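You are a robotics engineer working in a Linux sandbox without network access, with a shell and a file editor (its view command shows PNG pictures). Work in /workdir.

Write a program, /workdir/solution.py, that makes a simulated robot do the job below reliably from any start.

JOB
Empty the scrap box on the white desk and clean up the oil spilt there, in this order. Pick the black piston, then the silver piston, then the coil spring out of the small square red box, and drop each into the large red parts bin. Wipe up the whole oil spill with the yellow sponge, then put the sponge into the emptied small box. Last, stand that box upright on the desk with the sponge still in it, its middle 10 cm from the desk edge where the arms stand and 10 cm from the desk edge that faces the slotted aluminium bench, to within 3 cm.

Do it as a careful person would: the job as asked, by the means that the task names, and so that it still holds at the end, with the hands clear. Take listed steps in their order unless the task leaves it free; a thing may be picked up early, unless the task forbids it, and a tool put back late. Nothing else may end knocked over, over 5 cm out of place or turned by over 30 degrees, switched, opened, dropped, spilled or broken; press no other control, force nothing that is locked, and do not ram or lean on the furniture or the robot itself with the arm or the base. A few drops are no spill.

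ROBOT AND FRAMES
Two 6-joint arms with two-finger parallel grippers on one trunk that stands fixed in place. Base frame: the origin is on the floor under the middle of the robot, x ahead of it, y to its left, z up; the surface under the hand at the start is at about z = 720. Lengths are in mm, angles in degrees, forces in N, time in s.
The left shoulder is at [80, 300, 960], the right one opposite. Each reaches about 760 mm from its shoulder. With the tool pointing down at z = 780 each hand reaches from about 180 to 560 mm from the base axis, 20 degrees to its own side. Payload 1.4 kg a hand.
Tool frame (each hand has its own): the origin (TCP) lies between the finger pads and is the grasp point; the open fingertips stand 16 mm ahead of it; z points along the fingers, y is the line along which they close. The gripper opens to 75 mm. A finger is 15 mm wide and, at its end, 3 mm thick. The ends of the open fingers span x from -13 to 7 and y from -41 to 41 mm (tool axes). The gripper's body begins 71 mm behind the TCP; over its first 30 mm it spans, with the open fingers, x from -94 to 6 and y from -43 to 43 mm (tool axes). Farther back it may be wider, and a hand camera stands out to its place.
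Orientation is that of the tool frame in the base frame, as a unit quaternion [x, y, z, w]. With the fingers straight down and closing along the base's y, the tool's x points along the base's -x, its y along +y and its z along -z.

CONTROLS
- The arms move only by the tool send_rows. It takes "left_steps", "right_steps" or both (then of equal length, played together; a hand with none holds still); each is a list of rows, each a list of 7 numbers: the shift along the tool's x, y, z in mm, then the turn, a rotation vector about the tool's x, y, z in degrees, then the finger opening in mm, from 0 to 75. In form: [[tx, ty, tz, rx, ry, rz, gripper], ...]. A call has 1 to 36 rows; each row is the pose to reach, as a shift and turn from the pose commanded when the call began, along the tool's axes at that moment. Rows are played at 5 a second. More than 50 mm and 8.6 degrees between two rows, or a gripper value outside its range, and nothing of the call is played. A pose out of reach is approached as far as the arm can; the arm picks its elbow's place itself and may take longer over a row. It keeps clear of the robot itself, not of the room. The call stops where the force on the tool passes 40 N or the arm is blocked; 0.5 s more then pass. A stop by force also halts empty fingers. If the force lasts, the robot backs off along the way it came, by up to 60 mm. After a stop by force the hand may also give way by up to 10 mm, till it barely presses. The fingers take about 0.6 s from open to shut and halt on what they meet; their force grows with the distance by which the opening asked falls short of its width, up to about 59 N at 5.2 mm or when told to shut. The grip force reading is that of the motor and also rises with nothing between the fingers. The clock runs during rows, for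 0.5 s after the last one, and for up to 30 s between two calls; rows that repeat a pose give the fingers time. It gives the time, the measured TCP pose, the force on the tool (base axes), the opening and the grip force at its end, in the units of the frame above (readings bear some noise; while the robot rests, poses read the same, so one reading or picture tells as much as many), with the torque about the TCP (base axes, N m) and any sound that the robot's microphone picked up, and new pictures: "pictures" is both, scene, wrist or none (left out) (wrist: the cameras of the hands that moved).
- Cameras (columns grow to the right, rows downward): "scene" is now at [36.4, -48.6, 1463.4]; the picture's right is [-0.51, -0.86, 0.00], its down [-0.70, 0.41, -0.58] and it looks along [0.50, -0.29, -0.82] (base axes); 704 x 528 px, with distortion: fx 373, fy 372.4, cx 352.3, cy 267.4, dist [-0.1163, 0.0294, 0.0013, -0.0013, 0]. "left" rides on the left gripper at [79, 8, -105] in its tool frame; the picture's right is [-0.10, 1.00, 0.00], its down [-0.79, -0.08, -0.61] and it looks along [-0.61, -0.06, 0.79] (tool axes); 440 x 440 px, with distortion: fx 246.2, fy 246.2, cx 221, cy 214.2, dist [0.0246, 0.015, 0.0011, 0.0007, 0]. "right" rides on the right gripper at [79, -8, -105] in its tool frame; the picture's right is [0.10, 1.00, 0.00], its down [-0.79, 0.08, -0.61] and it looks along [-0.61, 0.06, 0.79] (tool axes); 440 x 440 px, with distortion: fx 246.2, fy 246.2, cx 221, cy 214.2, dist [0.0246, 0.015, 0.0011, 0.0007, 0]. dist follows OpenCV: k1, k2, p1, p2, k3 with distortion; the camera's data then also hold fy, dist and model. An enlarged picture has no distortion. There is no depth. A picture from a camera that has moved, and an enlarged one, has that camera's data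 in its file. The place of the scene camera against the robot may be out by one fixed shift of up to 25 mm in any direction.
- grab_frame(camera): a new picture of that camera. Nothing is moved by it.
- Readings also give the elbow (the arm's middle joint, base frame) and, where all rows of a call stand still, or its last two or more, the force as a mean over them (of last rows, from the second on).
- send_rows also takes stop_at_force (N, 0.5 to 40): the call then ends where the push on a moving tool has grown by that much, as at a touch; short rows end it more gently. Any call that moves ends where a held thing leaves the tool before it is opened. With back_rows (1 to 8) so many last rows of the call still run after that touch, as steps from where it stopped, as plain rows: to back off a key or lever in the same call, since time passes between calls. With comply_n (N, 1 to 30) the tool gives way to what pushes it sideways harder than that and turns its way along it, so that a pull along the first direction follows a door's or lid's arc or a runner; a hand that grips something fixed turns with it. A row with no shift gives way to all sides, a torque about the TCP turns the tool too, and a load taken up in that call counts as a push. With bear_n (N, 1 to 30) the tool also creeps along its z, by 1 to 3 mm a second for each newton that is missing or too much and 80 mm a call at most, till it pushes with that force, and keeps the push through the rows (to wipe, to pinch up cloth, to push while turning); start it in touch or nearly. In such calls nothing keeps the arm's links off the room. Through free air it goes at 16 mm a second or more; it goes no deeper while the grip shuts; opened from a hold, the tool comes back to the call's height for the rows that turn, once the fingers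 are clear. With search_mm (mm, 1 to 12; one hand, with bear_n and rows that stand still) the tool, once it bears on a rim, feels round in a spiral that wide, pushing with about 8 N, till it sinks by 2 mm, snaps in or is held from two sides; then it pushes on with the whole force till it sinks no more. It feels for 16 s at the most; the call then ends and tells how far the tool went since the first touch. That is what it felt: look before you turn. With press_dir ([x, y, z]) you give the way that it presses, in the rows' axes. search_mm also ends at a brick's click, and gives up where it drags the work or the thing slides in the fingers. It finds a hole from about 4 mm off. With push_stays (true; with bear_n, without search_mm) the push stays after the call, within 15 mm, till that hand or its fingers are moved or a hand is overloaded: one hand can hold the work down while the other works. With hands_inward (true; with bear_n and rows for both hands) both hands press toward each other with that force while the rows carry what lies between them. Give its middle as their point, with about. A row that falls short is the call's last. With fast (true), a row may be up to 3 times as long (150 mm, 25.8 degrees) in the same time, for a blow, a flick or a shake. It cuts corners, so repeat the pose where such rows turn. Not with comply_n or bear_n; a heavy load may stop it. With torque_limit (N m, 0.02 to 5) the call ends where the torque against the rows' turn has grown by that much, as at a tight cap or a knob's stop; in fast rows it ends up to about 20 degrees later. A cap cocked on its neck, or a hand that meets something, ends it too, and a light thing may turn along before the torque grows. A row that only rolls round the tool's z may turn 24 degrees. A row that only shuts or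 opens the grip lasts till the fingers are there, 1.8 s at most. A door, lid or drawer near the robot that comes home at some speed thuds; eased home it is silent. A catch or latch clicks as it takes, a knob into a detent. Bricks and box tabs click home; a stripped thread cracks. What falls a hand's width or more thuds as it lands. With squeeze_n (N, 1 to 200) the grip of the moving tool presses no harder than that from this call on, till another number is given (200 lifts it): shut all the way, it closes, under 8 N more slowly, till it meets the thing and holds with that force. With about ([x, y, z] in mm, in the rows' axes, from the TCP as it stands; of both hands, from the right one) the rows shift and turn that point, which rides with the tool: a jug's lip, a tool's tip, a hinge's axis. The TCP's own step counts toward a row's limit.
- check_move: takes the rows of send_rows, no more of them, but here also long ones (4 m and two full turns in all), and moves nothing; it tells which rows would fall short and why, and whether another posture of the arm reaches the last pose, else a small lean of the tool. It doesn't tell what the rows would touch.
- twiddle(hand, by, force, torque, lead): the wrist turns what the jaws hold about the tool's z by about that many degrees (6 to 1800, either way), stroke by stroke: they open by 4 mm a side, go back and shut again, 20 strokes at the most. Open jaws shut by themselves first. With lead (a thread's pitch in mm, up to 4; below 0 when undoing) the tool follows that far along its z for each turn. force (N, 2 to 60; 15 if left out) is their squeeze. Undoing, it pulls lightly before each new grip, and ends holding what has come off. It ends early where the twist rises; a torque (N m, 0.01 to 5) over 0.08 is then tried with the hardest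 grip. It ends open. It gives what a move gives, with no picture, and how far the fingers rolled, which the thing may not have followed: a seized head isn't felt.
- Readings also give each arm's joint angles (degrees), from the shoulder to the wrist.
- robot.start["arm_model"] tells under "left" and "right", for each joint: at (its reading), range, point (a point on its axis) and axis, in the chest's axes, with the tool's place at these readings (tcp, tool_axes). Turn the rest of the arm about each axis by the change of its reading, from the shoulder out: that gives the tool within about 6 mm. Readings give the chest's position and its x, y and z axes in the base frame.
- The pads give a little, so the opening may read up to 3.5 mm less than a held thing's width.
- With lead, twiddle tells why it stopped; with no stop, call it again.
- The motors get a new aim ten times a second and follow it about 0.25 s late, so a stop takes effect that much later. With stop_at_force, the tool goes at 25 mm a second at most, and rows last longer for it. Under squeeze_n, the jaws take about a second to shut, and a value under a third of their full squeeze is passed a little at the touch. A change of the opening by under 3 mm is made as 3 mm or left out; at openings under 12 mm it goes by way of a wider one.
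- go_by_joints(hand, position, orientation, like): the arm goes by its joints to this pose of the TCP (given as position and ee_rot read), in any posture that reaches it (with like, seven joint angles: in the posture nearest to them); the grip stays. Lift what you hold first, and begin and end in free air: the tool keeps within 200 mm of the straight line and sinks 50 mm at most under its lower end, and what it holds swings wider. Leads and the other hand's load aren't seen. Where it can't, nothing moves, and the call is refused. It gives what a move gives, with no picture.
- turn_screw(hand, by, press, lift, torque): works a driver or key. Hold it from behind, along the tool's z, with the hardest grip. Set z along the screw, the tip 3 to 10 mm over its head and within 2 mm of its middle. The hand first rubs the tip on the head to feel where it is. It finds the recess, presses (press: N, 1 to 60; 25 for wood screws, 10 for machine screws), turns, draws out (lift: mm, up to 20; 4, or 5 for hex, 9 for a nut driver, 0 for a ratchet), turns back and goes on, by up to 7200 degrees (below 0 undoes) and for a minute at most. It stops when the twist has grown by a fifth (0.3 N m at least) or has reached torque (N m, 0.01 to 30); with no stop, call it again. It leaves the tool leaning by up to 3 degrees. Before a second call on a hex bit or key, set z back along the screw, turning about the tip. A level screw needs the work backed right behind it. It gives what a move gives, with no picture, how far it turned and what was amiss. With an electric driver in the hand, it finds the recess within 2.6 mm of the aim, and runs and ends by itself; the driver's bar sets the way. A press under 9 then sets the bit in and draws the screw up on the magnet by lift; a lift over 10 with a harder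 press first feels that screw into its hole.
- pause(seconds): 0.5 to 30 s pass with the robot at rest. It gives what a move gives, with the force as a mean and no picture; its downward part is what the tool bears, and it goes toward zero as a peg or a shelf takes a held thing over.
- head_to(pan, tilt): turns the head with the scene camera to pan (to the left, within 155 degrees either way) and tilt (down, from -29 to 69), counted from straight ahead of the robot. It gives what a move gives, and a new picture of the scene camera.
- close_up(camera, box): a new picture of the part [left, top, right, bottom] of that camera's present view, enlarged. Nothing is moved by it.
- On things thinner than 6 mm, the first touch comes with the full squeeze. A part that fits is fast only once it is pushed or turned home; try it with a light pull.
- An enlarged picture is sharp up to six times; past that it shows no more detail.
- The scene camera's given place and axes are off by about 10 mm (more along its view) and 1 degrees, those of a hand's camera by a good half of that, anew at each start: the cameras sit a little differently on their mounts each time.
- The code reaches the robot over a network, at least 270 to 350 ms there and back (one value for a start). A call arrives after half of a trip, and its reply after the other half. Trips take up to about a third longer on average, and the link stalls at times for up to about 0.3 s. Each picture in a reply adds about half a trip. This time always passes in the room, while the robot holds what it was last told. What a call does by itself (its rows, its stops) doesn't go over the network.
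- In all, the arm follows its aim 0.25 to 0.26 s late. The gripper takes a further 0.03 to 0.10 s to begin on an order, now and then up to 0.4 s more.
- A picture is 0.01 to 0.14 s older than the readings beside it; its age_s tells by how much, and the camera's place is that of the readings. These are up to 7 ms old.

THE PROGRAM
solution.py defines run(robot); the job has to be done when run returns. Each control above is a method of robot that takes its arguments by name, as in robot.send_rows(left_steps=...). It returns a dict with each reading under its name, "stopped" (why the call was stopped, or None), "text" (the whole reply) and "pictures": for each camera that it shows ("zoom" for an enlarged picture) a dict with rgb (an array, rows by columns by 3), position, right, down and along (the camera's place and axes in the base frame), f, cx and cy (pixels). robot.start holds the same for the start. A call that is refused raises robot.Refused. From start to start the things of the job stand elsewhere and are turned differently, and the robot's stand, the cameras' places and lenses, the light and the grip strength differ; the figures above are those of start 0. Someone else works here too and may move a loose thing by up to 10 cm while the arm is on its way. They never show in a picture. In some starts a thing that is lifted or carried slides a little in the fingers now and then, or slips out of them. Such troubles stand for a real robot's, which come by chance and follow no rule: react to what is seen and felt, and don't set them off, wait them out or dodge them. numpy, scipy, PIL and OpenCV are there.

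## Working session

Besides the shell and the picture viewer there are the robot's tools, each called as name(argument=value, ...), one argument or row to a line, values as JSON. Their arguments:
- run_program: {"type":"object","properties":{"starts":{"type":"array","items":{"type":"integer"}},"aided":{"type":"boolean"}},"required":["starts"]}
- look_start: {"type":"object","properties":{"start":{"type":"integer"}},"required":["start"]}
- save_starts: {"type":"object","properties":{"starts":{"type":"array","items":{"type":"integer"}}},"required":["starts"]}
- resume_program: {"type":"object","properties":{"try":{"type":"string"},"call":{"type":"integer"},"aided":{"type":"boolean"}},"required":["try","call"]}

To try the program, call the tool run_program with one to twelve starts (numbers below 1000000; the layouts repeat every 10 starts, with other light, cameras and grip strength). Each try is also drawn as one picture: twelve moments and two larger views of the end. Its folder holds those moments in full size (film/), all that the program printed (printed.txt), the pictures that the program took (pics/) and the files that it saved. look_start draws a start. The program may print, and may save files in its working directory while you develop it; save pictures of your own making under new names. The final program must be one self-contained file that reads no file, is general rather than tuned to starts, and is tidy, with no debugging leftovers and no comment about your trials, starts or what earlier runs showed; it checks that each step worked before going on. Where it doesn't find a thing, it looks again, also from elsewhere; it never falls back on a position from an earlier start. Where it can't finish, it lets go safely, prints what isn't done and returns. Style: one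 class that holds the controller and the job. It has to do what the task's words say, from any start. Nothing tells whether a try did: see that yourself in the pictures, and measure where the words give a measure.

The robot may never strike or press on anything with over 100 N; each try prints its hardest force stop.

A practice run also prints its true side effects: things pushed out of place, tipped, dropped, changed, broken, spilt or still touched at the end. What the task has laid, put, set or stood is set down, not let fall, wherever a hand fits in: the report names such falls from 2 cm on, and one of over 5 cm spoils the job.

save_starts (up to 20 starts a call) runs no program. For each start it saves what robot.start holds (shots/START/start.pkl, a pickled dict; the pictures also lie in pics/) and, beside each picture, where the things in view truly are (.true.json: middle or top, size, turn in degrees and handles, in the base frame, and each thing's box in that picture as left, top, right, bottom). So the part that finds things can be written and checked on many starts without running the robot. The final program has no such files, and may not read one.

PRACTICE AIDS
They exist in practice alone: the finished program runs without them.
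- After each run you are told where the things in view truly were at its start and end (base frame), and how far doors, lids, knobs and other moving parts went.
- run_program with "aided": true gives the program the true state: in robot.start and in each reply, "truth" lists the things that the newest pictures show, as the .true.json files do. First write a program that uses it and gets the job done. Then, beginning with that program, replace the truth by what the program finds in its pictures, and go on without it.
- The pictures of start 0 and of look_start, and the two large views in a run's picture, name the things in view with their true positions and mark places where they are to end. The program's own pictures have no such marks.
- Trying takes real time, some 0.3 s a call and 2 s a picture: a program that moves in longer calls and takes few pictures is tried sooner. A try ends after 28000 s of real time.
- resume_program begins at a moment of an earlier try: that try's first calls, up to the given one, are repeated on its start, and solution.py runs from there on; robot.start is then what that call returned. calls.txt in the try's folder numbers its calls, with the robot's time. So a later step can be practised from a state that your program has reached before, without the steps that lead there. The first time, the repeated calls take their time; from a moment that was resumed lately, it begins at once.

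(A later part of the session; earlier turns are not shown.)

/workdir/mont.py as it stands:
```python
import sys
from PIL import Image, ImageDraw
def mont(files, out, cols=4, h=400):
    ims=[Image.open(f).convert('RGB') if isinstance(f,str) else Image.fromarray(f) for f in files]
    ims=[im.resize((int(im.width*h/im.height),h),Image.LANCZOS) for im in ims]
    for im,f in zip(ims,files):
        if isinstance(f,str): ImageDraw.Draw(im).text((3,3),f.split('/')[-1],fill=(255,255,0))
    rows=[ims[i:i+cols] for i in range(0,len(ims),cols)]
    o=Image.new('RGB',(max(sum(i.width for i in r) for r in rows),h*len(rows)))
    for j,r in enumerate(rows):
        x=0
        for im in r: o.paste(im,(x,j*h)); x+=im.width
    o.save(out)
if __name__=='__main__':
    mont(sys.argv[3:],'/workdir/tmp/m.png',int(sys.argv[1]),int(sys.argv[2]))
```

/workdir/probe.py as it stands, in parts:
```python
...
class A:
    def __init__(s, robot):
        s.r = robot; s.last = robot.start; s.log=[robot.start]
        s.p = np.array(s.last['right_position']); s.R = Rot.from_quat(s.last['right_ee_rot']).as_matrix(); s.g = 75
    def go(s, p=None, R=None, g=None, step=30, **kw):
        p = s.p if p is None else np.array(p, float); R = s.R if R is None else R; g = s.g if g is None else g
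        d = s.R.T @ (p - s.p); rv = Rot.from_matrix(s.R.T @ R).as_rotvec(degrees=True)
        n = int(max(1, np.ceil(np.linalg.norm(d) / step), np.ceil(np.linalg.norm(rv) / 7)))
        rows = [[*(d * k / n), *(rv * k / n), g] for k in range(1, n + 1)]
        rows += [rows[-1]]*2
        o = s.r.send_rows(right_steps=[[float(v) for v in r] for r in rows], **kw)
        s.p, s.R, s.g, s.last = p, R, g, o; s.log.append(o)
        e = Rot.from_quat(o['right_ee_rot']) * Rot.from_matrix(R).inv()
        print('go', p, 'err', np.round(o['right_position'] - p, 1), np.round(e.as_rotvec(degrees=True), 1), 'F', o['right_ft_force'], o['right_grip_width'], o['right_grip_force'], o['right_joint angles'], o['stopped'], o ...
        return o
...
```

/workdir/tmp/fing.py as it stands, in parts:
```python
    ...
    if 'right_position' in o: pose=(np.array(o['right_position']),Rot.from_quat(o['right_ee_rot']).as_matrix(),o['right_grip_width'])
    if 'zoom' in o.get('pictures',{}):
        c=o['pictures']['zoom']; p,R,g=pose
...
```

run_program(
  starts=[0,1,5],
  aided=true,
)

```text
start 0: the program ran to its end; ended at 64 s after 50 calls; force stops 0; side effects: none; picture: runs/004_start0/film.png
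truly, at the start (base frame, mm): large piston middle [439.0, -233.0, 735.0], turned 163.0 degrees; parts bin middle [630.0, -118.0, 784.0], turned 93.0 degrees; small piston middle [398.0, -255.0, 735.0], turned 163.0 degrees; coil spring middle [429.0, -265.0, 732.0], turned 163.0 degrees; sponge middle [320.0, -170.0, 731.0]; reject box middle [419.0, -244.0, 740.0], turned 163.0 degrees; white desk top [520.0, -150.0, 720.0], turned -180.0 degrees; cap pusher middle [655.0, 417.0, 840.0], slid to 0.0 (shut 0.0, open 74.0); space bar middle [551.0, -520.0, 744.0], slid to -0.0 (shut 0.0, open 2.0); network cable middle [535.0, -78.0, 727.0]; hex bolt middle [612.0, -143.0, 729.0], turned 102.0 degrees; hex bolt middle [609.0, -93.0, 730.0], turned 169.0 degrees; hex bolt middle [655.0, -141.0, 729.0], turned -32.0 degrees; laptop middle [569.0, -545.0, 736.0], turned -93.0 degrees; hex bolt middle [652.0, -91.0, 730.0], turned 35.0 degrees; hex bolt middle [696.0, -139.0, 729.0], turned -166.0 degrees
truly, at the end (base frame, mm): large piston middle [439.0, -233.0, 735.0], turned 163.0 degrees; parts bin middle [630.0, -118.0, 784.0], turned 93.0 degrees; small piston middle [398.0, -255.0, 735.0], turned 163.0 degrees; coil spring middle [429.0, -265.0, 732.0], turned 163.0 degrees; sponge middle [320.0, -170.0, 731.0]; reject box middle [419.0, -244.0, 740.0], turned 163.0 degrees; white desk top [520.0, -150.0, 720.0], turned -180.0 degrees; cap pusher middle [655.0, 417.0, 840.0], slid to 0.0 (shut 0.0, open 74.0); network cable middle [535.0, -78.0, 727.0]; hex bolt middle [612.0, -143.0, 729.0], turned 102.0 degrees; hex bolt middle [609.0, -93.0, 730.0], turned 169.0 degrees; hex bolt middle [655.0, -141.0, 729.0], turned -32.0 degrees; space bar middle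 [551.0, -520.0, 744.0], slid to -0.0 (shut 0.0, open 2.0); hex bolt middle [652.0, -91.0, 730.0], turned 35.0 degrees; hex bolt middle [696.0, -139.0, 729.0], turned -166.0 degrees; large piston middle [788.0, 268.0, 828.0], turned -180.0 degrees
truly, parts that move: cap pusher slides from 0 (shut) to 74 (open) mm: 0 at the start, 0 to 0 on the way, 0 at the end; space bar slides from 0 (shut) to 2 (open) mm: -0 at the start, -0 to -0 on the way, -0 at the end; escape key slides from 0 (shut) to 2 (open) mm: -0 at the start, -0 to -0 on the way, -0 at the end
r [ 0.  -1.4  2.3] [-0.1 -0.5  0.2] F [-4.2, -1.9, 0.8] 74.9 0.0 [8.7, 38.7, 0.0, 94.2, 46.6, 90.2, 8.5] None 18.0
go [ 419. -244.  800.] err [0.5 1.6 2.3] [-0.1 -0.5  0.1] F [-2.0, -0.1, 0.5] 74.9 0.1 [8.2, 38.7, 0.0, 94.2, 46.5, 90.2, 8.1] None 19.9
go [ 419. -250.  800.] err [1.3 0.9 2.1] [-0.1 -0.5 -0.1] F [-1.4, 1.1, 1.2] 74.9 0.1 [7.2, 38.7, 0.0, 94.3, 46.5, 90.2, 7.3] None 21.8
go [ 419. -244.  800.] err [ 0.7 -2.6  2. ] [-0.1 -0.5  0.1] F [-3.0, -1.1, 1.2] 74.9 0.0 [7.6, 38.7, 0.0, 94.2, 46.6, 90.2, 7.6] None 23.6
go [ 419. -244.  810.] err [-3.1 -2.  -4.4] [-0.2  0.6  0.2] F [-0.9, -1.2, -1.2] 74.9 0.1 [7.8, 38.6, 0.0, 93.7, 48.3, 90.2, 7.6] None 25.5
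go [ 419. -244.  810.] err [-1.5 -0.3 -3.3] [-0.1  0.9  0.1] F [3.0, 1.7, -0.9] 74.9 0.0 [9.2, 23.5, 0.0, 117.9, 19.8, 93.1, 8.7] None 27.9
go [ 419. -244.  810.] err [0.1 0.2 1.2] [ 0.4 -0.2 -0.7] F [-3.2, -1.6, -0.1] 74.9 0.0 [12.4, 36.6, 0.0, 95.6, 47.6, 89.7, -31.9] None 31.1
go [ 419. -244.  810.] err [-1.2 -0.8 -4.2] [-0.1  0.7 -0.6] F [6.3, 0.6, -1.8] 74.9 0.0 [15.5, 32.6, 0.0, 103.8, 44.3, 89.9, -74.0] None 34.2
go [ 419. -244.  810.] err [-0.6  0.1 -3.3] [-0.5  0.6 -0.1] F [1.5, 0.1, -1.7] 74.9 0.1 [6.6, 29.3, 0.0, 107.7, 41.3, 70.5, -83.0] None 36.4
go [ 419. -244.  830.] err [0.6 0.6 1.6] [ 0.5 -0.3  0.1] F [1.5, 0.1, 0.9] 74.9 0.0 [21.4, 34.8, 0.0, 97.7, 52.6, 103.5, -68.0] None 39.3
go [ 419. -244.  810.] err [-1.7 -0.5 -4.3] [-0.3  1.   0.5] F [4.5, 0.4, -2.0] 74.9 0.0 [8.0, 39.3, 0.0, 92.6, 49.1, 90.2, 7.5] None 43.6
go [ 419. -244.  810.] err [-2.   0.5 -3.6] [-0.2  0.8  0.4] F [2.1, 0.5, -2.0] 74.9 0.2 [3.8, 35.9, 0.0, 98.1, 46.7, 90.1, 48.4] None 46.6
go [ 419. -244.  810.] err [-2.3  0.5 -3.7] [-0.2  0.9  0.6] F [3.0, 0.5, -0.8] 74.9 0.0 [2.1, 30.1, 0.0, 107.8, 43.0, 90.1, 91.5] None 49.8
go [ 419. -244.  810.] err [0.9 1.1 2.7] [ 0.4 -0.4  0.2] F [-0.3, 0.3, 1.5] 74.9 0.1 [11.2, 30.5, 0.0, 104.2, 48.8, 109.3, 101.6] None 52.0
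go [ 399. -244.  860.] err [-0.5 -0.4  1.5] [-0.1 -0.3 -0.3] F [-3.8, -1.3, 0.5] 74.9 0.0 [8.3, 29.3, 0.0, 94.9, 55.5, 90.1, 8.6] None 56.5
go [ 399. -184.  860.] err [ 0.2 -1.3  1.7] [ 0.2 -0.3  0.2] F [-4.5, -0.7, -0.6] 74.9 0.0 [16.7, 31.9, 0.0, 90.8, 56.9, 89.9, 16.5] None 58.6
go [ 399. -304.  860.] err [-0.4 -0.3 -1.8] [-0.3  0.7 -0.3] F [4.1, 0.3, -0.6] 74.9 0.0 [-0.5, 29.6, 0.0, 95.4, 55.7, 90.3, -0.2] None 61.0
go [ 349. -244.  890.] err [ 3.  -0.6 -1.8] [-0.1  0.1  0.1] F [3.4, -0.2, -1.2] 74.9 0.1 [9.4, 18.3, 0.0, 104.5, 57.4, 90.1, 9.3] None 63.3

start 1: the program ran to its end; ended at 70 s after 50 calls; force stops 0; side effects: none; picture: runs/004_start1/film.png
truly, at the start (base frame, mm): large piston middle [332.0, -252.0, 735.0], turned 78.0 degrees; parts bin middle [645.0, -135.0, 782.0], turned 74.0 degrees; small piston middle [307.0, -213.0, 735.0], turned 77.0 degrees; coil spring middle [300.0, -245.0, 732.0], turned 78.0 degrees; sponge middle [320.0, -120.0, 731.0]; reject box middle [320.0, -233.0, 740.0], turned 78.0 degrees; white desk top [520.0, -100.0, 720.0], turned -180.0 degrees; space bar middle [551.0, -470.0, 744.0], slid to -0.0 (shut 0.0, open 2.0); wide-bore barrel middle [324.0, 664.0, 816.0], turned 116.0 degrees; narrow-bore barrel middle [380.0, 664.0, 816.0], turned 79.0 degrees; cap pusher middle [655.0, 467.0, 840.0], slid to 0.0 (shut 0.0, open 74.0); sticky note middle [476.0, -609.0, 744.0], turned -89.0 degrees; wide-bore barrel middle [436.0, 664.0, 816.0], turned 42.0 degrees
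truly, at the end (base frame, mm): large piston middle [332.0, -252.0, 735.0], turned 78.0 degrees; parts bin middle [645.0, -135.0, 782.0], turned 74.0 degrees; small piston middle [307.0, -213.0, 735.0], turned 77.0 degrees; coil spring middle [300.0, -245.0, 732.0], turned 78.0 degrees; sponge middle [320.0, -120.0, 731.0]; reject box middle [320.0, -233.0, 740.0], turned 78.0 degrees; white desk top [520.0, -100.0, 720.0], turned -180.0 degrees; network cable middle [536.0, -28.0, 727.0]; hex bolt middle [620.0, -154.0, 728.0], turned 83.0 degrees; wide-bore barrel middle [324.0, 664.0, 816.0], turned 116.0 degrees; narrow-bore barrel middle [380.0, 664.0, 816.0], turned 79.0 degrees; cap pusher middle [655.0, 467.0, 840.0], slid to 0.0 (shut 0.0, open 74.0); hex bolt middle [661.0, -166.0, 728.0], turned -51.0 degrees; escape key middle [654.0, -353.0, 744.0], slid to -0.0 (shut 0.0, open 2.0); wide-bore barrel middle [436.0, 664.0, 816.0], turned 42.0 degrees; laptop middle [569.0, -495.0, 736.0], turned -93.0 degrees
truly, parts that move: space bar slides from 0 (shut) to 2 (open) mm: -0 at the start, -0 to -0 on the way, -0 at the end; cap pusher slides from 0 (shut) to 74 (open) mm: 0 at the start, 0 to 0 on the way, 0 at the end; escape key slides from 0 (shut) to 2 (open) mm: -0 at the start, -0 to -0 on the way, -0 at the end
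 -1.6, 0.5] 75.0 0.0 [13.3, 22.1, 0.0, 122.4, 35.6, 90.2, 13.3] None 20.7
go [ 320. -233.  800.] err [-1.1  0.2  0.1] [-0.2  0.  -0.1] F [-1.5, 0.4, 1.1] 75.0 0.1 [12.6, 22.1, 0.0, 122.4, 35.6, 90.2, 12.7] None 22.8
go [ 320. -239.  800.] err [-0.2  0.4 -0.2] [-0.3  0.  -0.2] F [1.0, -0.2, -0.9] 75.0 0.0 [11.6, 22.0, 0.0, 122.4, 35.6, 90.3, 11.7] None 24.8
go [ 320. -233.  800.] err [-1.  -2.1  0. ] [-0.2  0.  -0. ] F [-1.1, -1.4, -0.1] 75.0 0.1 [12.2, 22.1, 0.0, 122.4, 35.6, 90.2, 12.2] None 26.9
go [ 320. -233.  810.] err [-4.4 -2.4 -4.6] [-0.5  0.9  0.1] F [0.8, -0.3, -2.7] 75.0 0.0 [12.3, 21.4, 0.0, 122.0, 37.6, 90.2, 12.2] None 29.0
go [ 320. -233.  810.] err [-0.6 -0.4 -1.6] [-0.1  0.4  0.3] F [2.4, 0.7, -1.5] 75.0 0.1 [15.3, 5.7, 0.0, 141.3, 14.1, 95.1, 14.1] None 31.4
go [ 320. -233.  810.] err [-0.3 -1.4  0.6] [-0.1 -0.1 -0.5] F [-3.0, -2.3, -0.1] 75.0 0.0 [18.3, 19.7, 0.0, 122.7, 37.5, 90.0, -26.1] None 34.9
go [ 320. -233.  810.] err [-0.4  0.2 -1.5] [-0.2  0.3 -0.6] F [2.1, 1.2, -0.7] 75.0 0.0 [23.2, 16.2, 0.0, 128.3, 35.8, 90.1, -66.1] None 38.1
go [ 320. -233.  810.] err [-0.9  0.3 -0.9] [-0.5  0.4 -0.3] F [2.7, 0.0, -1.0] 75.0 0.0 [11.5, 10.9, 0.0, 133.7, 31.6, 70.8, -77.5] None 40.5
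go [ 320. -233.  830.] err [-1.4 -0.7  0. ] [ 0.5 -0.1  0.3] F [-2.7, -1.8, 0.5] 75.0 0.1 [30.3, 19.7, 0.0, 121.9, 45.6, 102.5, -59.2] None 43.6
go [ 320. -233.  810.] err [-1.2 -0.5 -2.1] [-0.5  0.6  0.8] F [1.5, 1.3, -0.3] 75.0 0.0 [12.6, 21.5, 0.0, 121.1, 38.2, 90.3, 11.9] None 48.0
go [ 320. -233.  810.] err [-1.5  1.1 -2.6] [-0.3  0.9  0.4] F [0.5, 0.8, -1.0] 75.0 0.1 [7.4, 18.3, 0.0, 125.7, 36.8, 90.1, 51.9] None 51.3
go [ 320. -233.  810.] err [-1.   0.4 -1.3] [-0.2  0.5  0.6] F [2.2, 0.4, -0.4] 75.0 0.2 [5.3, 12.2, 0.0, 133.7, 34.6, 90.1, 94.5] None 54.6
go [ 320. -233.  810.] err [-0.5 -0.1  0.9] [ 0.2 -0.1  0.1] F [-1.4, -0.3, -0.8] 75.0 0.1 [17.5, 14.2, 0.0, 129.0, 42.8, 108.9, 108.4] None 57.0
go [ 300. -233.  860.] err [-1.3 -0.5  0.3] [-0.2 -0.1 -0.3] F [-2.6, -0.2, 0.5] 75.0 0.0 [13.3, 10.4, 0.0, 121.6, 48.0, 90.2, 13.6] None 61.7
go [ 300. -173.  860.] err [-3.6 -3.  -0.5] [-0.  -0.1  0.3] F [-3.0, -2.4, -1.4] 75.0 0.0 [23.9, 13.7, 0.0, 117.6, 48.6, 90.1, 23.6] None 64.1
go [ 300. -293.  860.] err [ 0.  -2.3  0.1] [-0.5  0.5 -0.1] F [3.7, 0.7, 0.0] 75.0 0.1 [1.2, 9.7, 0.0, 122.6, 48.2, 90.4, 1.4] None 66.8
go [ 250. -233.  890.] err [ 1.6  0.7 -0.8] [-0.1 -0.1  0.5] F [2.7, 0.4, -0.1] 75.0 0.1 [16.1, -1.9, 0.0, 127.7, 54.2, 90.2, 15.8] None 69.3

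start 5: the program ran to its end; ended at 64 s after 50 calls; force stops 0; side effects: none; picture: runs/004_start5/film.png
truly, at the start (base frame, mm): large piston middle [484.0, -317.0, 735.0], turned 98.0 degrees; parts bin middle [757.0, -109.0, 782.0], turned 166.0 degrees; small piston middle [447.0, -288.0, 735.0], turned 98.0 degrees; coil spring middle [451.0, -321.0, 732.0], turned 98.0 degrees; sponge middle [420.0, -220.0, 731.0]; reject box middle [466.0, -303.0, 740.0], turned 98.0 degrees; white desk top [620.0, -200.0, 720.0], turned -180.0 degrees; air shut-off valve middle [203.0, 545.0, 911.0], turned to 90.0 degrees (shut 0.0, open 90.0); wide-bore barrel middle [424.0, 564.0, 816.0], turned 116.0 degrees; narrow-bore barrel middle [480.0, 564.0, 816.0], turned 79.0 degrees; wide-bore barrel middle [424.0, 620.0, 816.0], turned 5.0 degrees; wide-bore barrel middle [536.0, 564.0, 816.0], turned 42.0 degrees; narrow-bore barrel middle [480.0, 620.0, 816.0], turned -32.0 degrees; barrel tray middle [480.0, 620.0, 805.0], turned -180.0 degrees
truly, at the end (base frame, mm): large piston middle [484.0, -317.0, 735.0], turned 98.0 degrees; parts bin middle [757.0, -109.0, 782.0], turned 166.0 degrees; small piston middle [447.0, -288.0, 735.0], turned 98.0 degrees; coil spring middle [451.0, -321.0, 732.0], turned 98.0 degrees; sponge middle [420.0, -220.0, 731.0]; reject box middle [466.0, -303.0, 740.0], turned 98.0 degrees; white desk top [620.0, -200.0, 720.0], turned -180.0 degrees; air shut-off valve middle [203.0, 545.0, 911.0], turned to 90.0 degrees (shut 0.0, open 90.0); network cable middle [636.0, -128.0, 727.0]; wide-bore barrel middle [424.0, 564.0, 816.0], turned 116.0 degrees; narrow-bore barrel middle [480.0, 564.0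, 816.0], turned 79.0 degrees; space bar middle [651.0, -570.0, 744.0], slid to -0.0 (shut 0.0, open 2.0); wide-bore barrel middle [424.0, 620.0, 816.0], turned 5.0 degrees; escape key middle [754.0, -453.0, 744.0], slid to -0.0 (shut 0.0, open 2.0); wide-bore barrel middle [536.0, 564.0, 816.0], turned 42.0 degrees; narrow-bore barrel middle [480.0, 620.0, 816.0], turned -32.0 degrees
truly, parts that move: air shut-off valve turns from 0 (shut) to 90 (open) degrees: 90 at the start, 90 to 90 on the way, 90 at the end; space bar slides from 0 (shut) to 2 (open) mm: -0 at the start, -0 to -0 on the way, -0 at the end; escape key slides from 0 (shut) to 2 (open) mm: -0 at the start, -0 to -0 on the way, -0 at the end
.3  4.2] [-0.2 -0.5 -0.2] F [-4.7, -0.5, 0.7] 75.0 0.0 [0.0, 47.6, 0.0, 77.9, 54.1, 90.2, 0.2] None 19.0
go [ 466. -303.  800.] err [0.8 0.7 4.3] [-0.2 -0.5 -0.2] F [-4.4, 0.2, 0.4] 75.0 0.0 [-0.3, 47.6, 0.0, 77.9, 54.2, 90.2, -0.1] None 20.9
go [ 466. -309.  800.] err [1.1 0.8 3.1] [-0.2 -0.3 -0.2] F [-3.0, 0.8, 0.1] 75.0 0.0 [-1.0, 47.9, 0.0, 77.6, 54.2, 90.2, -0.8] None 22.7
go [ 466. -303.  800.] err [ 1.  -2.5  3.4] [-0.2 -0.3 -0.2] F [-2.3, -1.4, 0.9] 75.0 0.0 [-0.7, 47.9, 0.0, 77.6, 54.2, 90.2, -0.5] None 24.5
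go [ 466. -303.  810.] err [-3.1 -2.1 -4.6] [-0.2  0.8 -0.2] F [-0.5, -0.6, -1.4] 75.0 0.0 [-0.6, 47.8, 0.0, 77.4, 55.6, 90.2, -0.4] None 26.3
go [ 466. -303.  810.] err [-2.  -1.3 -3.7] [-0.3  0.9 -0.3] F [4.1, -0.5, -1.0] 75.0 0.1 [-0.5, 31.0, 0.0, 106.0, 23.8, 90.2, -0.3] None 28.6
go [ 466. -303.  810.] err [-0.5 -0.9  2.4] [ 0.3 -0.6 -0.5] F [-4.3, -0.4, 0.7] 75.0 0.0 [3.5, 43.8, 0.0, 82.7, 52.9, 89.8, -41.0] None 31.8
go [ 466. -303.  810.] err [-0.3 -0.9 -4.6] [-0.   1.  -0.4] F [4.8, -0.2, -1.4] 75.0 0.0 [5.6, 39.6, 0.0, 91.9, 49.3, 89.9, -84.0] None 34.8
go [ 466. -303.  810.] err [-2.7  0.1 -4.8] [-0.3  0.7  0. ] F [0.4, -0.4, -0.9] 75.0 0.0 [-2.5, 38.4, 0.0, 92.8, 50.4, 70.3, -92.7] None 37.0
go [ 466. -303.  830.] err [-0.8  0.   2.4] [ 0.3 -0.2  0.3] F [-5.8, -1.3, 0.8] 75.0 0.0 [11.4, 39.4, 0.0, 89.8, 53.4, 104.5, -78.5] None 39.8
go [ 466. -303.  810.] err [-2.6  0.8 -4.2] [-0.5  1.1  0.7] F [4.4, 0.5, -0.6] 75.0 0.0 [0.0, 48.1, 0.0, 76.8, 56.2, 90.4, -0.8] None 44.0
go [ 466. -303.  810.] err [-2.7  1.3 -4.5] [-0.2  0.7  0.5] F [5.4, 0.2, -1.1] 75.0 0.1 [-4.2, 45.2, 0.0, 82.0, 53.5, 90.2, 40.3] None 47.1
go [ 466. -303.  810.] err [-2.2  1.  -5. ] [-0.1  0.9  0.5] F [3.6, -0.4, -1.1] 75.0 0.2 [-6.4, 39.5, 0.0, 92.3, 49.1, 90.2, 83.1] None 50.1
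go [ 466. -303.  810.] err [-2.1  0.6 -5. ] [0.4 0.6 0.2] F [0.0, -0.2, -1.7] 75.0 0.0 [1.7, 38.3, 0.0, 93.0, 49.8, 109.5, 91.5] None 52.3
go [ 446. -303.  860.] err [-0.2 -0.8  2.2] [-0.3 -0.5 -0.6] F [-4.5, -0.7, 1.1] 75.0 0.1 [-0.4, 38.3, 0.0, 80.3, 60.9, 90.4, 0.1] None 56.7
go [ 446. -243.  860.] err [1.2 1.7 1.3] [-0.2 -0.6  0.1] F [-3.4, -0.8, -0.9] 75.0 0.0 [7.9, 39.5, 0.0, 78.4, 61.5, 90.3, 7.8] None 58.8
go [ 446. -363.  860.] err [0.8 1.  2.9] [-0.3 -0.5 -0. ] F [-5.8, 1.0, -1.2] 75.0 0.1 [-8.1, 39.6, 0.0, 77.8, 62.1, 90.4, -8.0] None 61.2
go [ 396. -303.  890.] err [ 1.6 -1.7 -2.1] [-0.3  0.6  0.3] F [4.0, 0.1, 0.7] 75.0 0.1 [-0.6, 27.2, 0.0, 91.9, 61.4, 90.3, -0.9] None 63.4
```

```bash
cd /workdir; cat > vis.py <<'EOF'
from types import SimpleNamespace as Thing
import cv2
import numpy as np
from scipy import ndimage
from scipy.optimize import least_squares
from scipy.spatial.transform import Rotation as Rot

DESK = 720.0

def turn(rotvec):
    return Rot.from_rotvec(rotvec, degrees=True).as_matrix()

def view_of(pic):
    axes = Rot.from_matrix(np.array([pic['right'], pic['down'], pic['along']]).T).as_matrix()
    return Thing(rgb=cv2.GaussianBlur(pic['rgb'].astype(np.float32), (0, 0), 0.8), eye=np.array(pic['position'], float), axes=axes,
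                 f=pic['f'], centre=np.array([pic['cx'], pic['cy']]))

def project(view, points):
    v = (np.asarray(points) - view.eye) @ view.axes
    return view.centre + view.f * v[..., :2] / np.maximum(v[..., 2:], 1.0)

def rays(view, pixels):
    xy = (np.asarray(pixels, float) - view.centre) / view.f
    return np.concatenate([xy, np.ones_like(xy[..., :1])], -1) @ view.axes.T

def on_plane(view, pixels, z):
    d = rays(view, pixels)
    return view.eye + d * (z - view.eye[2]) / np.minimum(d[..., 2:], -1e-3)

def sample(image, pixels):
    pixels = np.asarray(pixels)
    return ndimage.map_coordinates(image, [pixels[..., 1], pixels[..., 0]], order=1, cval=np.nan, output=np.float32)

def redness(rgb):
    rest = rgb[..., 1:].max(-1)
    return (rgb[..., 0] - rest) / (rgb[..., 0] + rest + 10)

def block(sx, sy, h, r):
    a = np.radians(np.array([0, 30, 60, 90]))
    q = np.stack([sx / 2 - r + r * np.cos(a), sy / 2 - r + r * np.sin(a)], 1)
    ring = np.concatenate([q * s for s in ([1, 1], [-1, 1], [-1, -1], [1, -1])])
    return np.concatenate([np.c_[ring, np.full(len(ring), z)] for z in (0, h)])

def outline_distance(corners, pixels):
    hull = corners[cv2.convexHull(corners.astype(np.float32), returnPoints=False)[:, 0]]
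    e = np.roll(hull, -1, 0) - hull
    n = np.stack([e[:, 1], -e[:, 0]], 1) / (np.linalg.norm(e, axis=1, keepdims=True) + 1e-9)
    return (pixels @ n.T - (hull * n).sum(1)).max(1)

def edge_points(mask, shade, step=2):
    c = max(cv2.findContours(mask.astype(np.uint8), cv2.RETR_EXTERNAL, cv2.CHAIN_APPROX_NONE)[0], key=len)[:, 0].astype(float)
    c = ndimage.gaussian_filter1d(c, 2, axis=0, mode='wrap')
    t = np.roll(c, -3, 0) - np.roll(c, 3, 0)
    n = np.stack([-t[:, 1], t[:, 0]], 1) / (np.linalg.norm(t, axis=1, keepdims=True) + 1e-9)
    c, n = c[::step], n[::step]
    s = np.arange(-5, 5.1, 0.5)
    prof = sample(shade, c[:, None] + s[:, None] * n[:, None])
    lo, hi = prof[:, :3].mean(1), prof[:, -3:].mean(1)
    ok = np.isfinite(prof).all(1) & (hi > lo + 10) & (hi > 0.55 * np.nanpercentile(hi, 75))
    inside = ((hi[ok, None] - prof[ok]) / (hi - lo)[ok, None]).clip(0, 1)
    return c[ok] + n[ok] * (inside.sum(1) * 0.5 - 5.25)[:, None]

def fingertips(view, opening):
    """view in tool frame"""
    light = view.rgb.max(-1)
    out = []
    for side in (-1, 1):
        tip = np.array([6, side * (opening / 2 + 1), 16.])
        at = project(view, tip)
        up = project(view, tip + [0, 0, 1]) - at
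        up = -view.axes[:, 1] * [1, 0, 1]
        up = project(view, tip + up) - at; scale = np.linalg.norm(up); up /= scale
        v, u = np.indices(light.shape)
        near = np.hypot(u - at[0], v - at[1]) < 35 * scale
        lo, hi = np.percentile(light[near], [3, 70])
        dark = near & (light < (lo + hi) / 2) & (redness(view.rgb) < 0.1)
        lab, k = ndimage.label(dark)
        best = None
        for i in range(1, k + 1):
            p = np.c_[u[lab == i], v[lab == i]]
            if len(p) < 30 * scale ** 2: continue
            h = p @ up
            top = np.sort(h)[-3:].mean()
            cap = p[h > top - 1.5 * scale].mean(0)
            apex = cap + up * (top - cap @ up)
            if best is None or np.linalg.norm(apex - at) < np.linalg.norm(best - at): best = apex
        out.append(best)
    return np.array(out)
EOF
cat > tmp/an1.py <<'EOF'
import sys; sys.path.insert(0,'/workdir')
from vis import *
import pickle
from mont import mont
np.set_printoptions(suppress=True,precision=1,linewidth=200,formatter={'float':lambda v:'%5.1f'%v})
ims=[];ALL={}
for st in (0,1,5):
    L=pickle.load(open(f'runs/004_start{st}/log.pkl','rb'))
    T=[t for t in L[0]['truth'] if t['name']=='reject box'][0]
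    V=[]
    for o in L:
        if 'right_position' in o: pose=(np.array(o['right_position']),Rot.from_quat(o['right_ee_rot']).as_matrix(),o['right_grip_width'],np.array(o['right_joint angles']))
        if 'zoom' in o.get('pictures',{}):
            v=view_of(o['pictures']['zoom']); p,R,g,q=pose
            v.eye=R.T@(v.eye-p); v.axes=R.T@v.axes; V.append((v,pose))
    print('eye spread',np.std([v.eye for v,_ in V],0),np.mean([v.eye for v,_ in V],0))
    E=[]
    for v,pose in V[:2]:
        tp=fingertips(v,pose[2]); d=rays(v,tp); d/=np.linalg.norm(d,axis=1,keepdims=True)
        P=np.array([[6,s*(pose[2]/2+1),15.5] for s in (-1,1)])
        M=[np.eye(3)-np.outer(a,a) for a in d]
        eye=np.linalg.solve(sum(M),sum(m@p for m,p in zip(M,P))); print(tp.ravel(),'eye',eye,[m@(p-eye) for m,p in zip(M,P)]); E.append(eye)
    model=block(75,75,40,4); ALL[st]=[]
    for k,(v,(p,R,g,q)) in enumerate(V[2:]):
        w=Thing(**vars(v)); w.eye=p+R@E[0]; w.axes=R@v.axes
        lab,n=ndimage.label(ndimage.binary_opening(redness(v.rgb)>0.15,iterations=1))
        c=project(w,T['centre']); cs=[(np.linalg.norm(np.array(ndimage.center_of_mass(lab==i))[::-1]-c),i) for i in range(1,n+1) if (lab==i).sum()>1000]
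        pts=edge_points(lab==min(cs)[1],v.rgb[...,1])
        W=model@turn([0,0,T['yaw']]).T+[*T['centre'][:2],720]
        def res(x):
            R2=turn(x[3:])@R; w.eye=p+x[:3]+R2@E[0]; w.axes=R2@v.axes
            return np.r_[outline_distance(project(w,W),pts),x[3:]/10]
        r=least_squares(res,np.zeros(6),loss='soft_l1',f_scale=3); r=least_squares(res,r.x,loss='cauchy',f_scale=0.7)
        print(k,p,q[[0,1,3,4,5,6]],'dp',r.x[:3],'dR',r.x[3:],'tool',R.T@r.x[3:],'rms %.2f'%np.median(abs(r.fun)),len(pts))
        ALL[st].append((p,R,q,r.x))
        if k in(1,9,12,16):
            im=v.rgb.astype('u1').copy(); res(r.x); cv2.polylines(im,[cv2.convexHull((project(w,W)*16).astype('i4'))],True,(0,255,0),1,cv2.LINE_AA,4); ims.append(im)
mont(ims,'tmp/m.png',4,400); pickle.dump(ALL,open('tmp/all.pkl','wb'))
EOF
python3 tmp/an1.py
```

```text
eye spread [  0.3   0.2   0.2] [ 79.2  -7.4 -104.6]
[ 81.6 159.0 348.4 183.9] eye [ 83.7 -11.6 -102.9] [array([ -0.4,  -0.0,  -0.2]), array([  0.4,   0.0,   0.2])]
[161.0 166.0 272.6 176.0] eye [ 82.2 -11.4 -101.1] [array([ -0.1,  -0.0,  -0.1]), array([  0.1,   0.0,   0.1])]
0 [418.4 -244.4 831.5] [  7.9  35.6  92.1  51.8  90.2   8.1] dp [ -3.0  -0.4   7.0] dR [  0.1   2.2  -2.3] tool [ -0.0   2.2   2.3] rms 0.17 212
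1 [421.3 -243.6 803.7] [  8.0  38.7  93.9  46.7  90.2   8.1] dp [ -3.1  -1.3   6.5] dR [  0.2   2.1  -2.2] tool [ -0.1   2.1   2.2] rms 0.15 216
2 [410.9 -244.8 797.6] [  8.0  38.6  95.9  46.2  90.2   8.1] dp [ -2.8  -1.4   6.2] dR [  0.2   2.3  -2.3] tool [ -0.2   2.3   2.3] rms 0.14 214
3 [418.4 -243.6 801.6] [  8.0  38.7  94.5  46.5  90.2   8.1] dp [ -2.7  -1.4   6.6] dR [  0.1   2.1  -2.3] tool [ -0.1   2.1   2.3] rms 0.14 211
4 [419.0 -239.4 802.3] [  8.7  38.7  94.2  46.6  90.2   8.5] dp [ -2.8   0.7   7.6] dR [ -2.7   3.5  -2.3] tool [  2.8   3.5   2.2] rms 0.34 223
5 [419.5 -242.4 802.3] [  8.2  38.7  94.2  46.5  90.2   8.1] dp [ -3.1  -0.4   6.2] dR [  0.3   2.2  -2.0] tool [ -0.2   2.2   2.0] rms 0.15 211
6 [420.3 -249.1 802.1] [  7.2  38.7  94.3  46.5  90.2   7.3] dp [ -2.4  -2.0   6.8] dR [  1.3   2.9  -1.6] tool [ -1.3   2.9   1.6] rms 0.16 221
7 [419.7 -246.6 802.0] [  7.6  38.7  94.2  46.6  90.2   7.6] dp [ -2.1  -3.9   7.0] dR [  1.4   2.7  -1.9] tool [ -1.4   2.7   1.9] rms 0.16 218
8 [415.9 -246.0 805.6] [  7.8  38.6  93.7  48.3  90.2   7.6] dp [ -2.3  -1.9   6.1] dR [  0.1   2.1  -2.4] tool [ -0.1   2.1   2.4] rms 0.13 215
9 [417.5 -244.3 806.7] [  9.2  23.5 117.9  19.8  93.1   8.7] dp [ -3.9  -2.3   3.0] dR [  0.3   4.9  -1.0] tool [  0.1   4.9   1.1] rms 0.53 219
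10 [419.1 -243.8 811.2] [ 12.4  36.6  95.6  47.6  89.7 -31.9] dp [  3.2   5.1   8.6] dR [ -7.9   6.3  -1.7] tool [  1.2  10.0   1.7] rms 0.44 261
11 [417.8 -244.8 805.8] [ 15.5  32.6 103.8  44.3  89.9 -74.0] dp [ -1.2   2.1   8.3] dR [ -8.5   2.9  -2.9] tool [ -2.8   8.5   3.0] rms 0.33 255
12 [418.4 -243.9 806.7] [  6.6  29.3 107.7  41.3  70.5 -83.0] dp [ -1.6  -8.2   4.4] dR [  0.7   3.0  -1.5] tool [ -2.3  -0.7   2.4] rms 0.24 310
13 [419.6 -243.4 831.6] [ 21.4  34.8  97.7  52.6 103.5 -68.0] dp [ -0.5  -0.9   6.0] dR [ -4.3   1.6  -2.3] tool [ -2.1   4.3   1.8] rms 0.26 232
14 [417.3 -244.5 805.7] [  8.0  39.3  92.6  49.1  90.2   7.5] dp [ -3.2  -0.5   6.1] dR [  0.0   2.2  -2.1] tool [ -0.1   2.2   2.1] rms 0.16 215
15 [417.0 -243.5 806.4] [  3.8  35.9  98.1  46.7  90.1  48.4] dp [ -1.4   0.4   5.6] dR [  1.3   2.2  -1.7] tool [  0.6   2.5   1.7] rms 0.14 218
16 [416.7 -243.5 806.3] [  2.1  30.1 107.8  43.0  90.1  91.5] dp [ -0.6 -13.8   9.4] dR [ 15.0   1.3  -2.9] tool [  1.1  15.1   2.7] rms 0.71 262
17 [419.9 -242.9 812.7] [ 11.2  30.5 104.2  48.8 109.3 101.6] dp [ -0.5  -0.9   4.0] dR [  1.4   1.3  -1.4] tool [  1.7   1.4   0.9] rms 0.11 170
18 [398.5 -244.4 861.5] [  8.3  29.3  94.9  55.5  90.1   8.6] dp [  0.2  -5.6  11.1] dR [  1.9   4.5  -1.4] tool [ -1.9   4.5   1.4] rms 0.20 180
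19 [399.2 -185.3 861.7] [ 16.7  31.9  90.8  56.9  89.9  16.5] dp [ -5.4  -3.0   7.6] dR [  0.2   1.4  -1.9] tool [ -0.2   1.4   1.9] rms 0.11 162
20 [398.6 -304.3 858.2] [ -0.5  29.6  95.4  55.7  90.3  -0.2] dp [ -7.4   2.9  15.4] dR [ -1.4   2.6  -2.7] tool [  1.3   2.6   2.7] rms 0.24 143
21 [352.0 -244.6 888.2] [  9.4  18.3 104.5  57.4  90.1   9.3] dp [ -3.4  -1.2  11.8] dR [ -0.1   3.4  -2.0] tool [  0.1   3.4   1.9] rms 0.21 133
eye spread [  0.3   0.3   0.2] [ 79.5  -7.5 -104.5]
[ 54.1 139.0 360.0 165.8] eye [ 70.2  -8.0 -91.2] [array([ -0.1,  -0.0,  -0.1]), array([  0.1,   0.0,   0.1])]
[144.9 146.1 274.0 157.8] eye [ 68.7  -8.0 -88.9] [array([ -0.1,  -0.0,  -0.0]), array([  0.1,   0.0,   0.0])]
0 [319.8 -232.2 827.2] [ 12.7  18.6 119.6  41.9  90.3  13.0] dp [ -2.6   1.0   5.3] dR [ -1.0  -2.0  -0.5] tool [  1.0  -2.0   0.5] rms 0.08 225
1 [321.8 -231.8 802.0] [ 12.7  21.9 122.0  35.7  90.3  12.9] dp [ -2.2   0.7   5.1] dR [ -1.0  -1.8  -0.5] tool [  0.9  -1.8   0.5] rms 0.08 250
2 [312.7 -233.7 798.1] [ 12.7  21.8 123.5  35.4  90.2  12.9] dp [ -1.7   0.5   4.7] dR [ -0.9  -1.6  -0.5] tool [  0.9  -1.6   0.5] rms 0.07 242
3 [317.6 -233.1 800.2] [ 12.6  21.9 122.6  35.6  90.2  12.8] dp [ -2.2   0.8   4.8] dR [ -0.9  -1.7  -0.5] tool [  0.9  -1.7   0.5] rms 0.07 246
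4 [318.2 -229.4 799.9] [ 13.3  22.1 122.4  35.6  90.2  13.3] dp [ -1.8  -0.3   5.0] dR [ -0.9  -1.8  -0.7] tool [  0.9  -1.8   0.7] rms 0.07 236
5 [318.9 -232.8 800.1] [ 12.6  22.1 122.4  35.6  90.2  12.7] dp [ -1.9   1.1   4.9] dR [ -1.0  -1.7  -0.5] tool [  1.0  -1.7   0.5] rms 0.09 248
6 [319.8 -238.6 799.8] [ 11.6  22.0 122.4  35.6  90.3  11.7] dp [ -1.7   0.8   5.1] dR [ -0.9  -1.6  -0.4] tool [  0.8  -1.6   0.4] rms 0.07 248
7 [319.0 -235.1 800.0] [ 12.2  22.1 122.4  35.6  90.2  12.2] dp [ -1.4  -0.5   4.9] dR [ -0.9  -1.7  -0.7] tool [  0.9  -1.7   0.7] rms 0.07 247
8 [315.6 -235.4 805.4] [ 12.3  21.4 122.0  37.6  90.2  12.2] dp [ -1.6  -0.4   4.9] dR [ -0.9  -1.7  -0.7] tool [  0.9  -1.7   0.7] rms 0.07 237
9 [319.4 -233.4 808.4] [ 15.3   5.7 141.3  14.1  95.1  14.1] dp [ -3.2   0.1   5.9] dR [ -0.2  -1.3  -0.7] tool [  0.5  -1.3   0.6] rms 0.12 248
10 [319.7 -234.4 810.6] [ 18.3  19.7 122.7  37.5  90.0 -26.1] dp [ -4.7   4.8   7.7] dR [ -6.2  -3.3  -2.7] tool [  6.7   2.0   2.7] rms 0.25 230
11 [319.6 -232.8 808.5] [ 23.2  16.2 128.3  35.8  90.1 -66.1] dp [ -0.1   5.3   8.9] dR [ -7.4  -1.7  -1.3] tool [  1.8   7.4   1.3] rms 0.17 292
12 [319.1 -232.7 809.1] [ 11.5  10.9 133.7  31.6  70.8 -77.5] dp [ -3.2 -11.2   5.4] dR [  2.4  -3.2  -1.8] tool [  3.6  -2.5   0.6] rms 0.48 325
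13 [318.6 -233.7 830.0] [ 30.3  19.7 121.9  45.6 102.5 -59.2] dp [  0.7   1.4   6.2] dR [ -1.4  -2.5  -0.4] tool [  2.3   1.4   1.0] rms 0.12 249
14 [318.8 -233.5 807.9] [ 12.6  21.5 121.1  38.2  90.3  11.9] dp [ -2.0   1.0   5.2] dR [ -1.0  -1.7  -0.4] tool [  1.0  -1.7   0.4] rms 0.07 238
15 [318.5 -231.9 807.4] [  7.4  18.3 125.7  36.8  90.1  51.9] dp [ -1.7   0.8   5.0] dR [  0.1  -2.0   0.1] tool [ -1.5  -1.4  -0.1] rms 0.09 228
16 [319.0 -232.6 808.7] [  5.3  12.2 133.7  34.6  90.1  94.5] dp [ -3.2  -4.6   8.4] dR [  5.8  -4.1   0.5] tool [ -4.2   5.8  -0.5] rms 0.27 253
17 [319.5 -233.1 810.9] [ 17.5  14.2 129.0  42.8 108.9 108.4] dp [  1.9   2.7   5.1] dR [  0.2  -2.5  -0.0] tool [ -2.3   0.2   0.9] rms 0.06 192
18 [298.7 -233.5 860.3] [ 13.3  10.4 121.6  48.0  90.2  13.6] dp [ -3.7   0.2   6.3] dR [ -1.0  -1.8  -0.7] tool [  1.0  -1.8   0.7] rms 0.10 181
19 [296.4 -176.0 859.5] [ 23.9  13.7 117.6  48.6  90.1  23.6] dp [ -0.9   2.5   6.1] dR [ -1.0  -0.6  -0.8] tool [  1.0  -0.6   0.8] rms 0.12 148
20 [300.0 -295.3 860.1] [  1.2   9.7 122.6  48.2  90.4   1.4] dp [ -7.5   5.3  12.6] dR [ -3.9  -1.9  -1.5] tool [  3.8  -1.9   1.5] rms 0.19 153
21 [251.6 -232.3 889.2] [ 16.1  -1.9 127.7  54.2  90.2  15.8] dp [ -3.4  -0.3   8.7] dR [ -0.7  -1.0  -0.5] tool [  0.7  -1.0   0.5] rms 0.10 142
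eye spread [  0.3   0.4   0.2] [ 79.6  -7.6 -104.5]
[  4.2  60.2 325.2 158.2] eye [ 57.5   2.3 -86.8] [array([ -6.8,  -1.6,  -3.5]), array([  6.8,   1.6,   3.5])]
[133.8 143.1 250.1 151.9] eye [ 76.6  -4.2 -103.8] [array([  0.1,  -0.0,   0.1]), array([ -0.1,   0.0,  -0.1])]
0 [466.6 -302.1 835.3] [ -0.2  45.0  75.0  59.5  90.2   0.1] dp [-25.4  -7.3  24.9] dR [  0.1  -1.1   1.1] tool [ -0.1  -1.1  -1.1] rms 0.10 210
1 [468.3 -302.8 806.9] [ -0.3  47.4  77.4  54.6  90.2  -0.1] dp [-25.3  -6.6  25.0] dR [  0.1  -1.0   1.2] tool [ -0.1  -1.0  -1.2] rms 0.08 233
2 [458.2 -303.1 798.6] [ -0.3  47.4  79.9  53.5  90.2  -0.1] dp [-24.4  -6.3  24.6] dR [ -0.2  -0.8   1.1] tool [  0.2  -0.8  -1.1] rms 0.08 216
3 [467.3 -302.8 804.5] [ -0.3  47.5  77.9  54.0  90.2  -0.1] dp [-24.7  -6.7  24.6] dR [ -0.0  -0.9   1.2] tool [  0.0  -0.9  -1.2] rms 0.10 233
4 [467.2 -300.3 804.2] [  0.0  47.6  77.9  54.1  90.2   0.2] dp [-24.7  -9.0  24.5] dR [  0.0  -0.9   0.9] tool [ -0.1  -0.9  -0.9] rms 0.09 233
5 [466.8 -302.3 804.3] [ -0.3  47.6  77.9  54.2  90.2  -0.1] dp [-24.4  -7.1  24.5] dR [  0.0  -1.0   1.1] tool [ -0.0  -1.0  -1.1] rms 0.10 232
6 [467.1 -308.2 803.1] [ -1.0  47.9  77.6  54.2  90.2  -0.8] dp [-25.0  -6.2  24.7] dR [ -0.0  -1.2   1.2] tool [  0.0  -1.2  -1.2] rms 0.10 235
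7 [467.0 -305.5 803.4] [ -0.7  47.9  77.6  54.2  90.2  -0.5] dp [-24.7  -8.5  24.4] dR [ -0.1  -1.1   0.9] tool [  0.1  -1.1  -0.9] rms 0.09 237
8 [462.9 -305.1 805.4] [ -0.6  47.8  77.4  55.6  90.2  -0.4] dp [-24.3  -8.4  24.6] dR [ -0.1  -1.0   0.9] tool [  0.2  -1.0  -0.8] rms 0.09 229
9 [464.0 -304.3 806.3] [ -0.5  31.0 106.0  23.8  90.2  -0.3] dp [-32.9  -8.1  14.9] dR [ -0.5  -0.8   0.7] tool [  0.2  -0.8  -0.8] rms 0.12 208
10 [465.5 -303.9 812.4] [  3.5  43.8  82.7  52.9  89.8 -41.0] dp [-13.1 -18.8  27.7] dR [ -2.3  -0.5   0.1] tool [  2.0   1.2  -0.2] rms 0.30 181
11 [465.7 -303.9 805.4] [  5.6  39.6  91.9  49.3  89.9 -84.0] dp [  9.3 -24.1  23.8] dR [ -0.6   1.1   0.6] tool [ -1.1   0.6  -0.6] rms 0.27 268
12 [463.3 -302.9 805.2] [ -2.5  38.4  92.8  50.4  70.3 -92.7] dp [  8.9 -32.1  14.0] dR [  1.8   0.4   1.0] tool [ -0.7  -1.8  -0.8] rms 0.37 294
13 [465.2 -303.0 832.4] [ 11.4  39.4  89.8  53.4 104.5 -78.5] dp [  8.2 -11.9  31.1] dR [ -2.2   0.2   0.8] tool [  0.0   2.2  -0.8] rms 0.22 257
14 [463.4 -302.2 805.8] [  0.0  48.1  76.8  56.2  90.4  -0.8] dp [-24.2  -6.7  24.9] dR [ -0.1  -0.7   1.2] tool [  0.1  -0.7  -1.2] rms 0.09 228
15 [463.3 -301.7 805.5] [ -4.2  45.2  82.0  53.5  90.2  40.3] dp [-21.9  12.4  25.4] dR [  0.0   0.4   1.1] tool [  0.3   0.3  -1.1] rms 0.12 148
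16 [463.8 -302.0 805.0] [ -6.4  39.5  92.3  49.1  90.2  83.1] dp [ -8.4  27.1  23.5] dR [ -1.4   0.1   1.0] tool [  0.1  -1.4  -1.0] rms 0.11 210
17 [463.9 -302.4 805.0] [  1.7  38.3  93.0  49.8 109.5  91.5] dp [ -8.6  32.3  14.9] dR [ -1.3   0.0   0.8] tool [ -0.3  -1.3  -0.8] rms 0.13 203
18 [445.8 -303.8 862.2] [ -0.4  38.3  80.3  60.9  90.4   0.1] dp [-27.5  -8.3  25.7] dR [ -0.2  -1.0   0.8] tool [  0.2  -1.0  -0.8] rms 0.08 164
19 [447.2 -241.3 861.3] [  7.9  39.5  78.4  61.5  90.3   7.8] dp [-20.3  -3.4  26.7] dR [ -1.7   1.3   0.2] tool [  1.7   1.3  -0.2] rms 0.08 130
20 [446.8 -362.0 862.9] [ -8.1  39.6  77.8  62.1  90.4  -8.0] dp [-19.4  -8.7  29.1] dR [  0.2   1.8   1.3] tool [ -0.2   1.8  -1.3] rms 0.22 166
21 [397.6 -304.7 887.9] [ -0.6  27.2  91.9  61.4  90.3  -0.9] dp [-26.4  -7.3  28.2] dR [ -0.7  -0.1   0.8] tool [  0.7  -0.1  -0.7] rms 0.09 124
```

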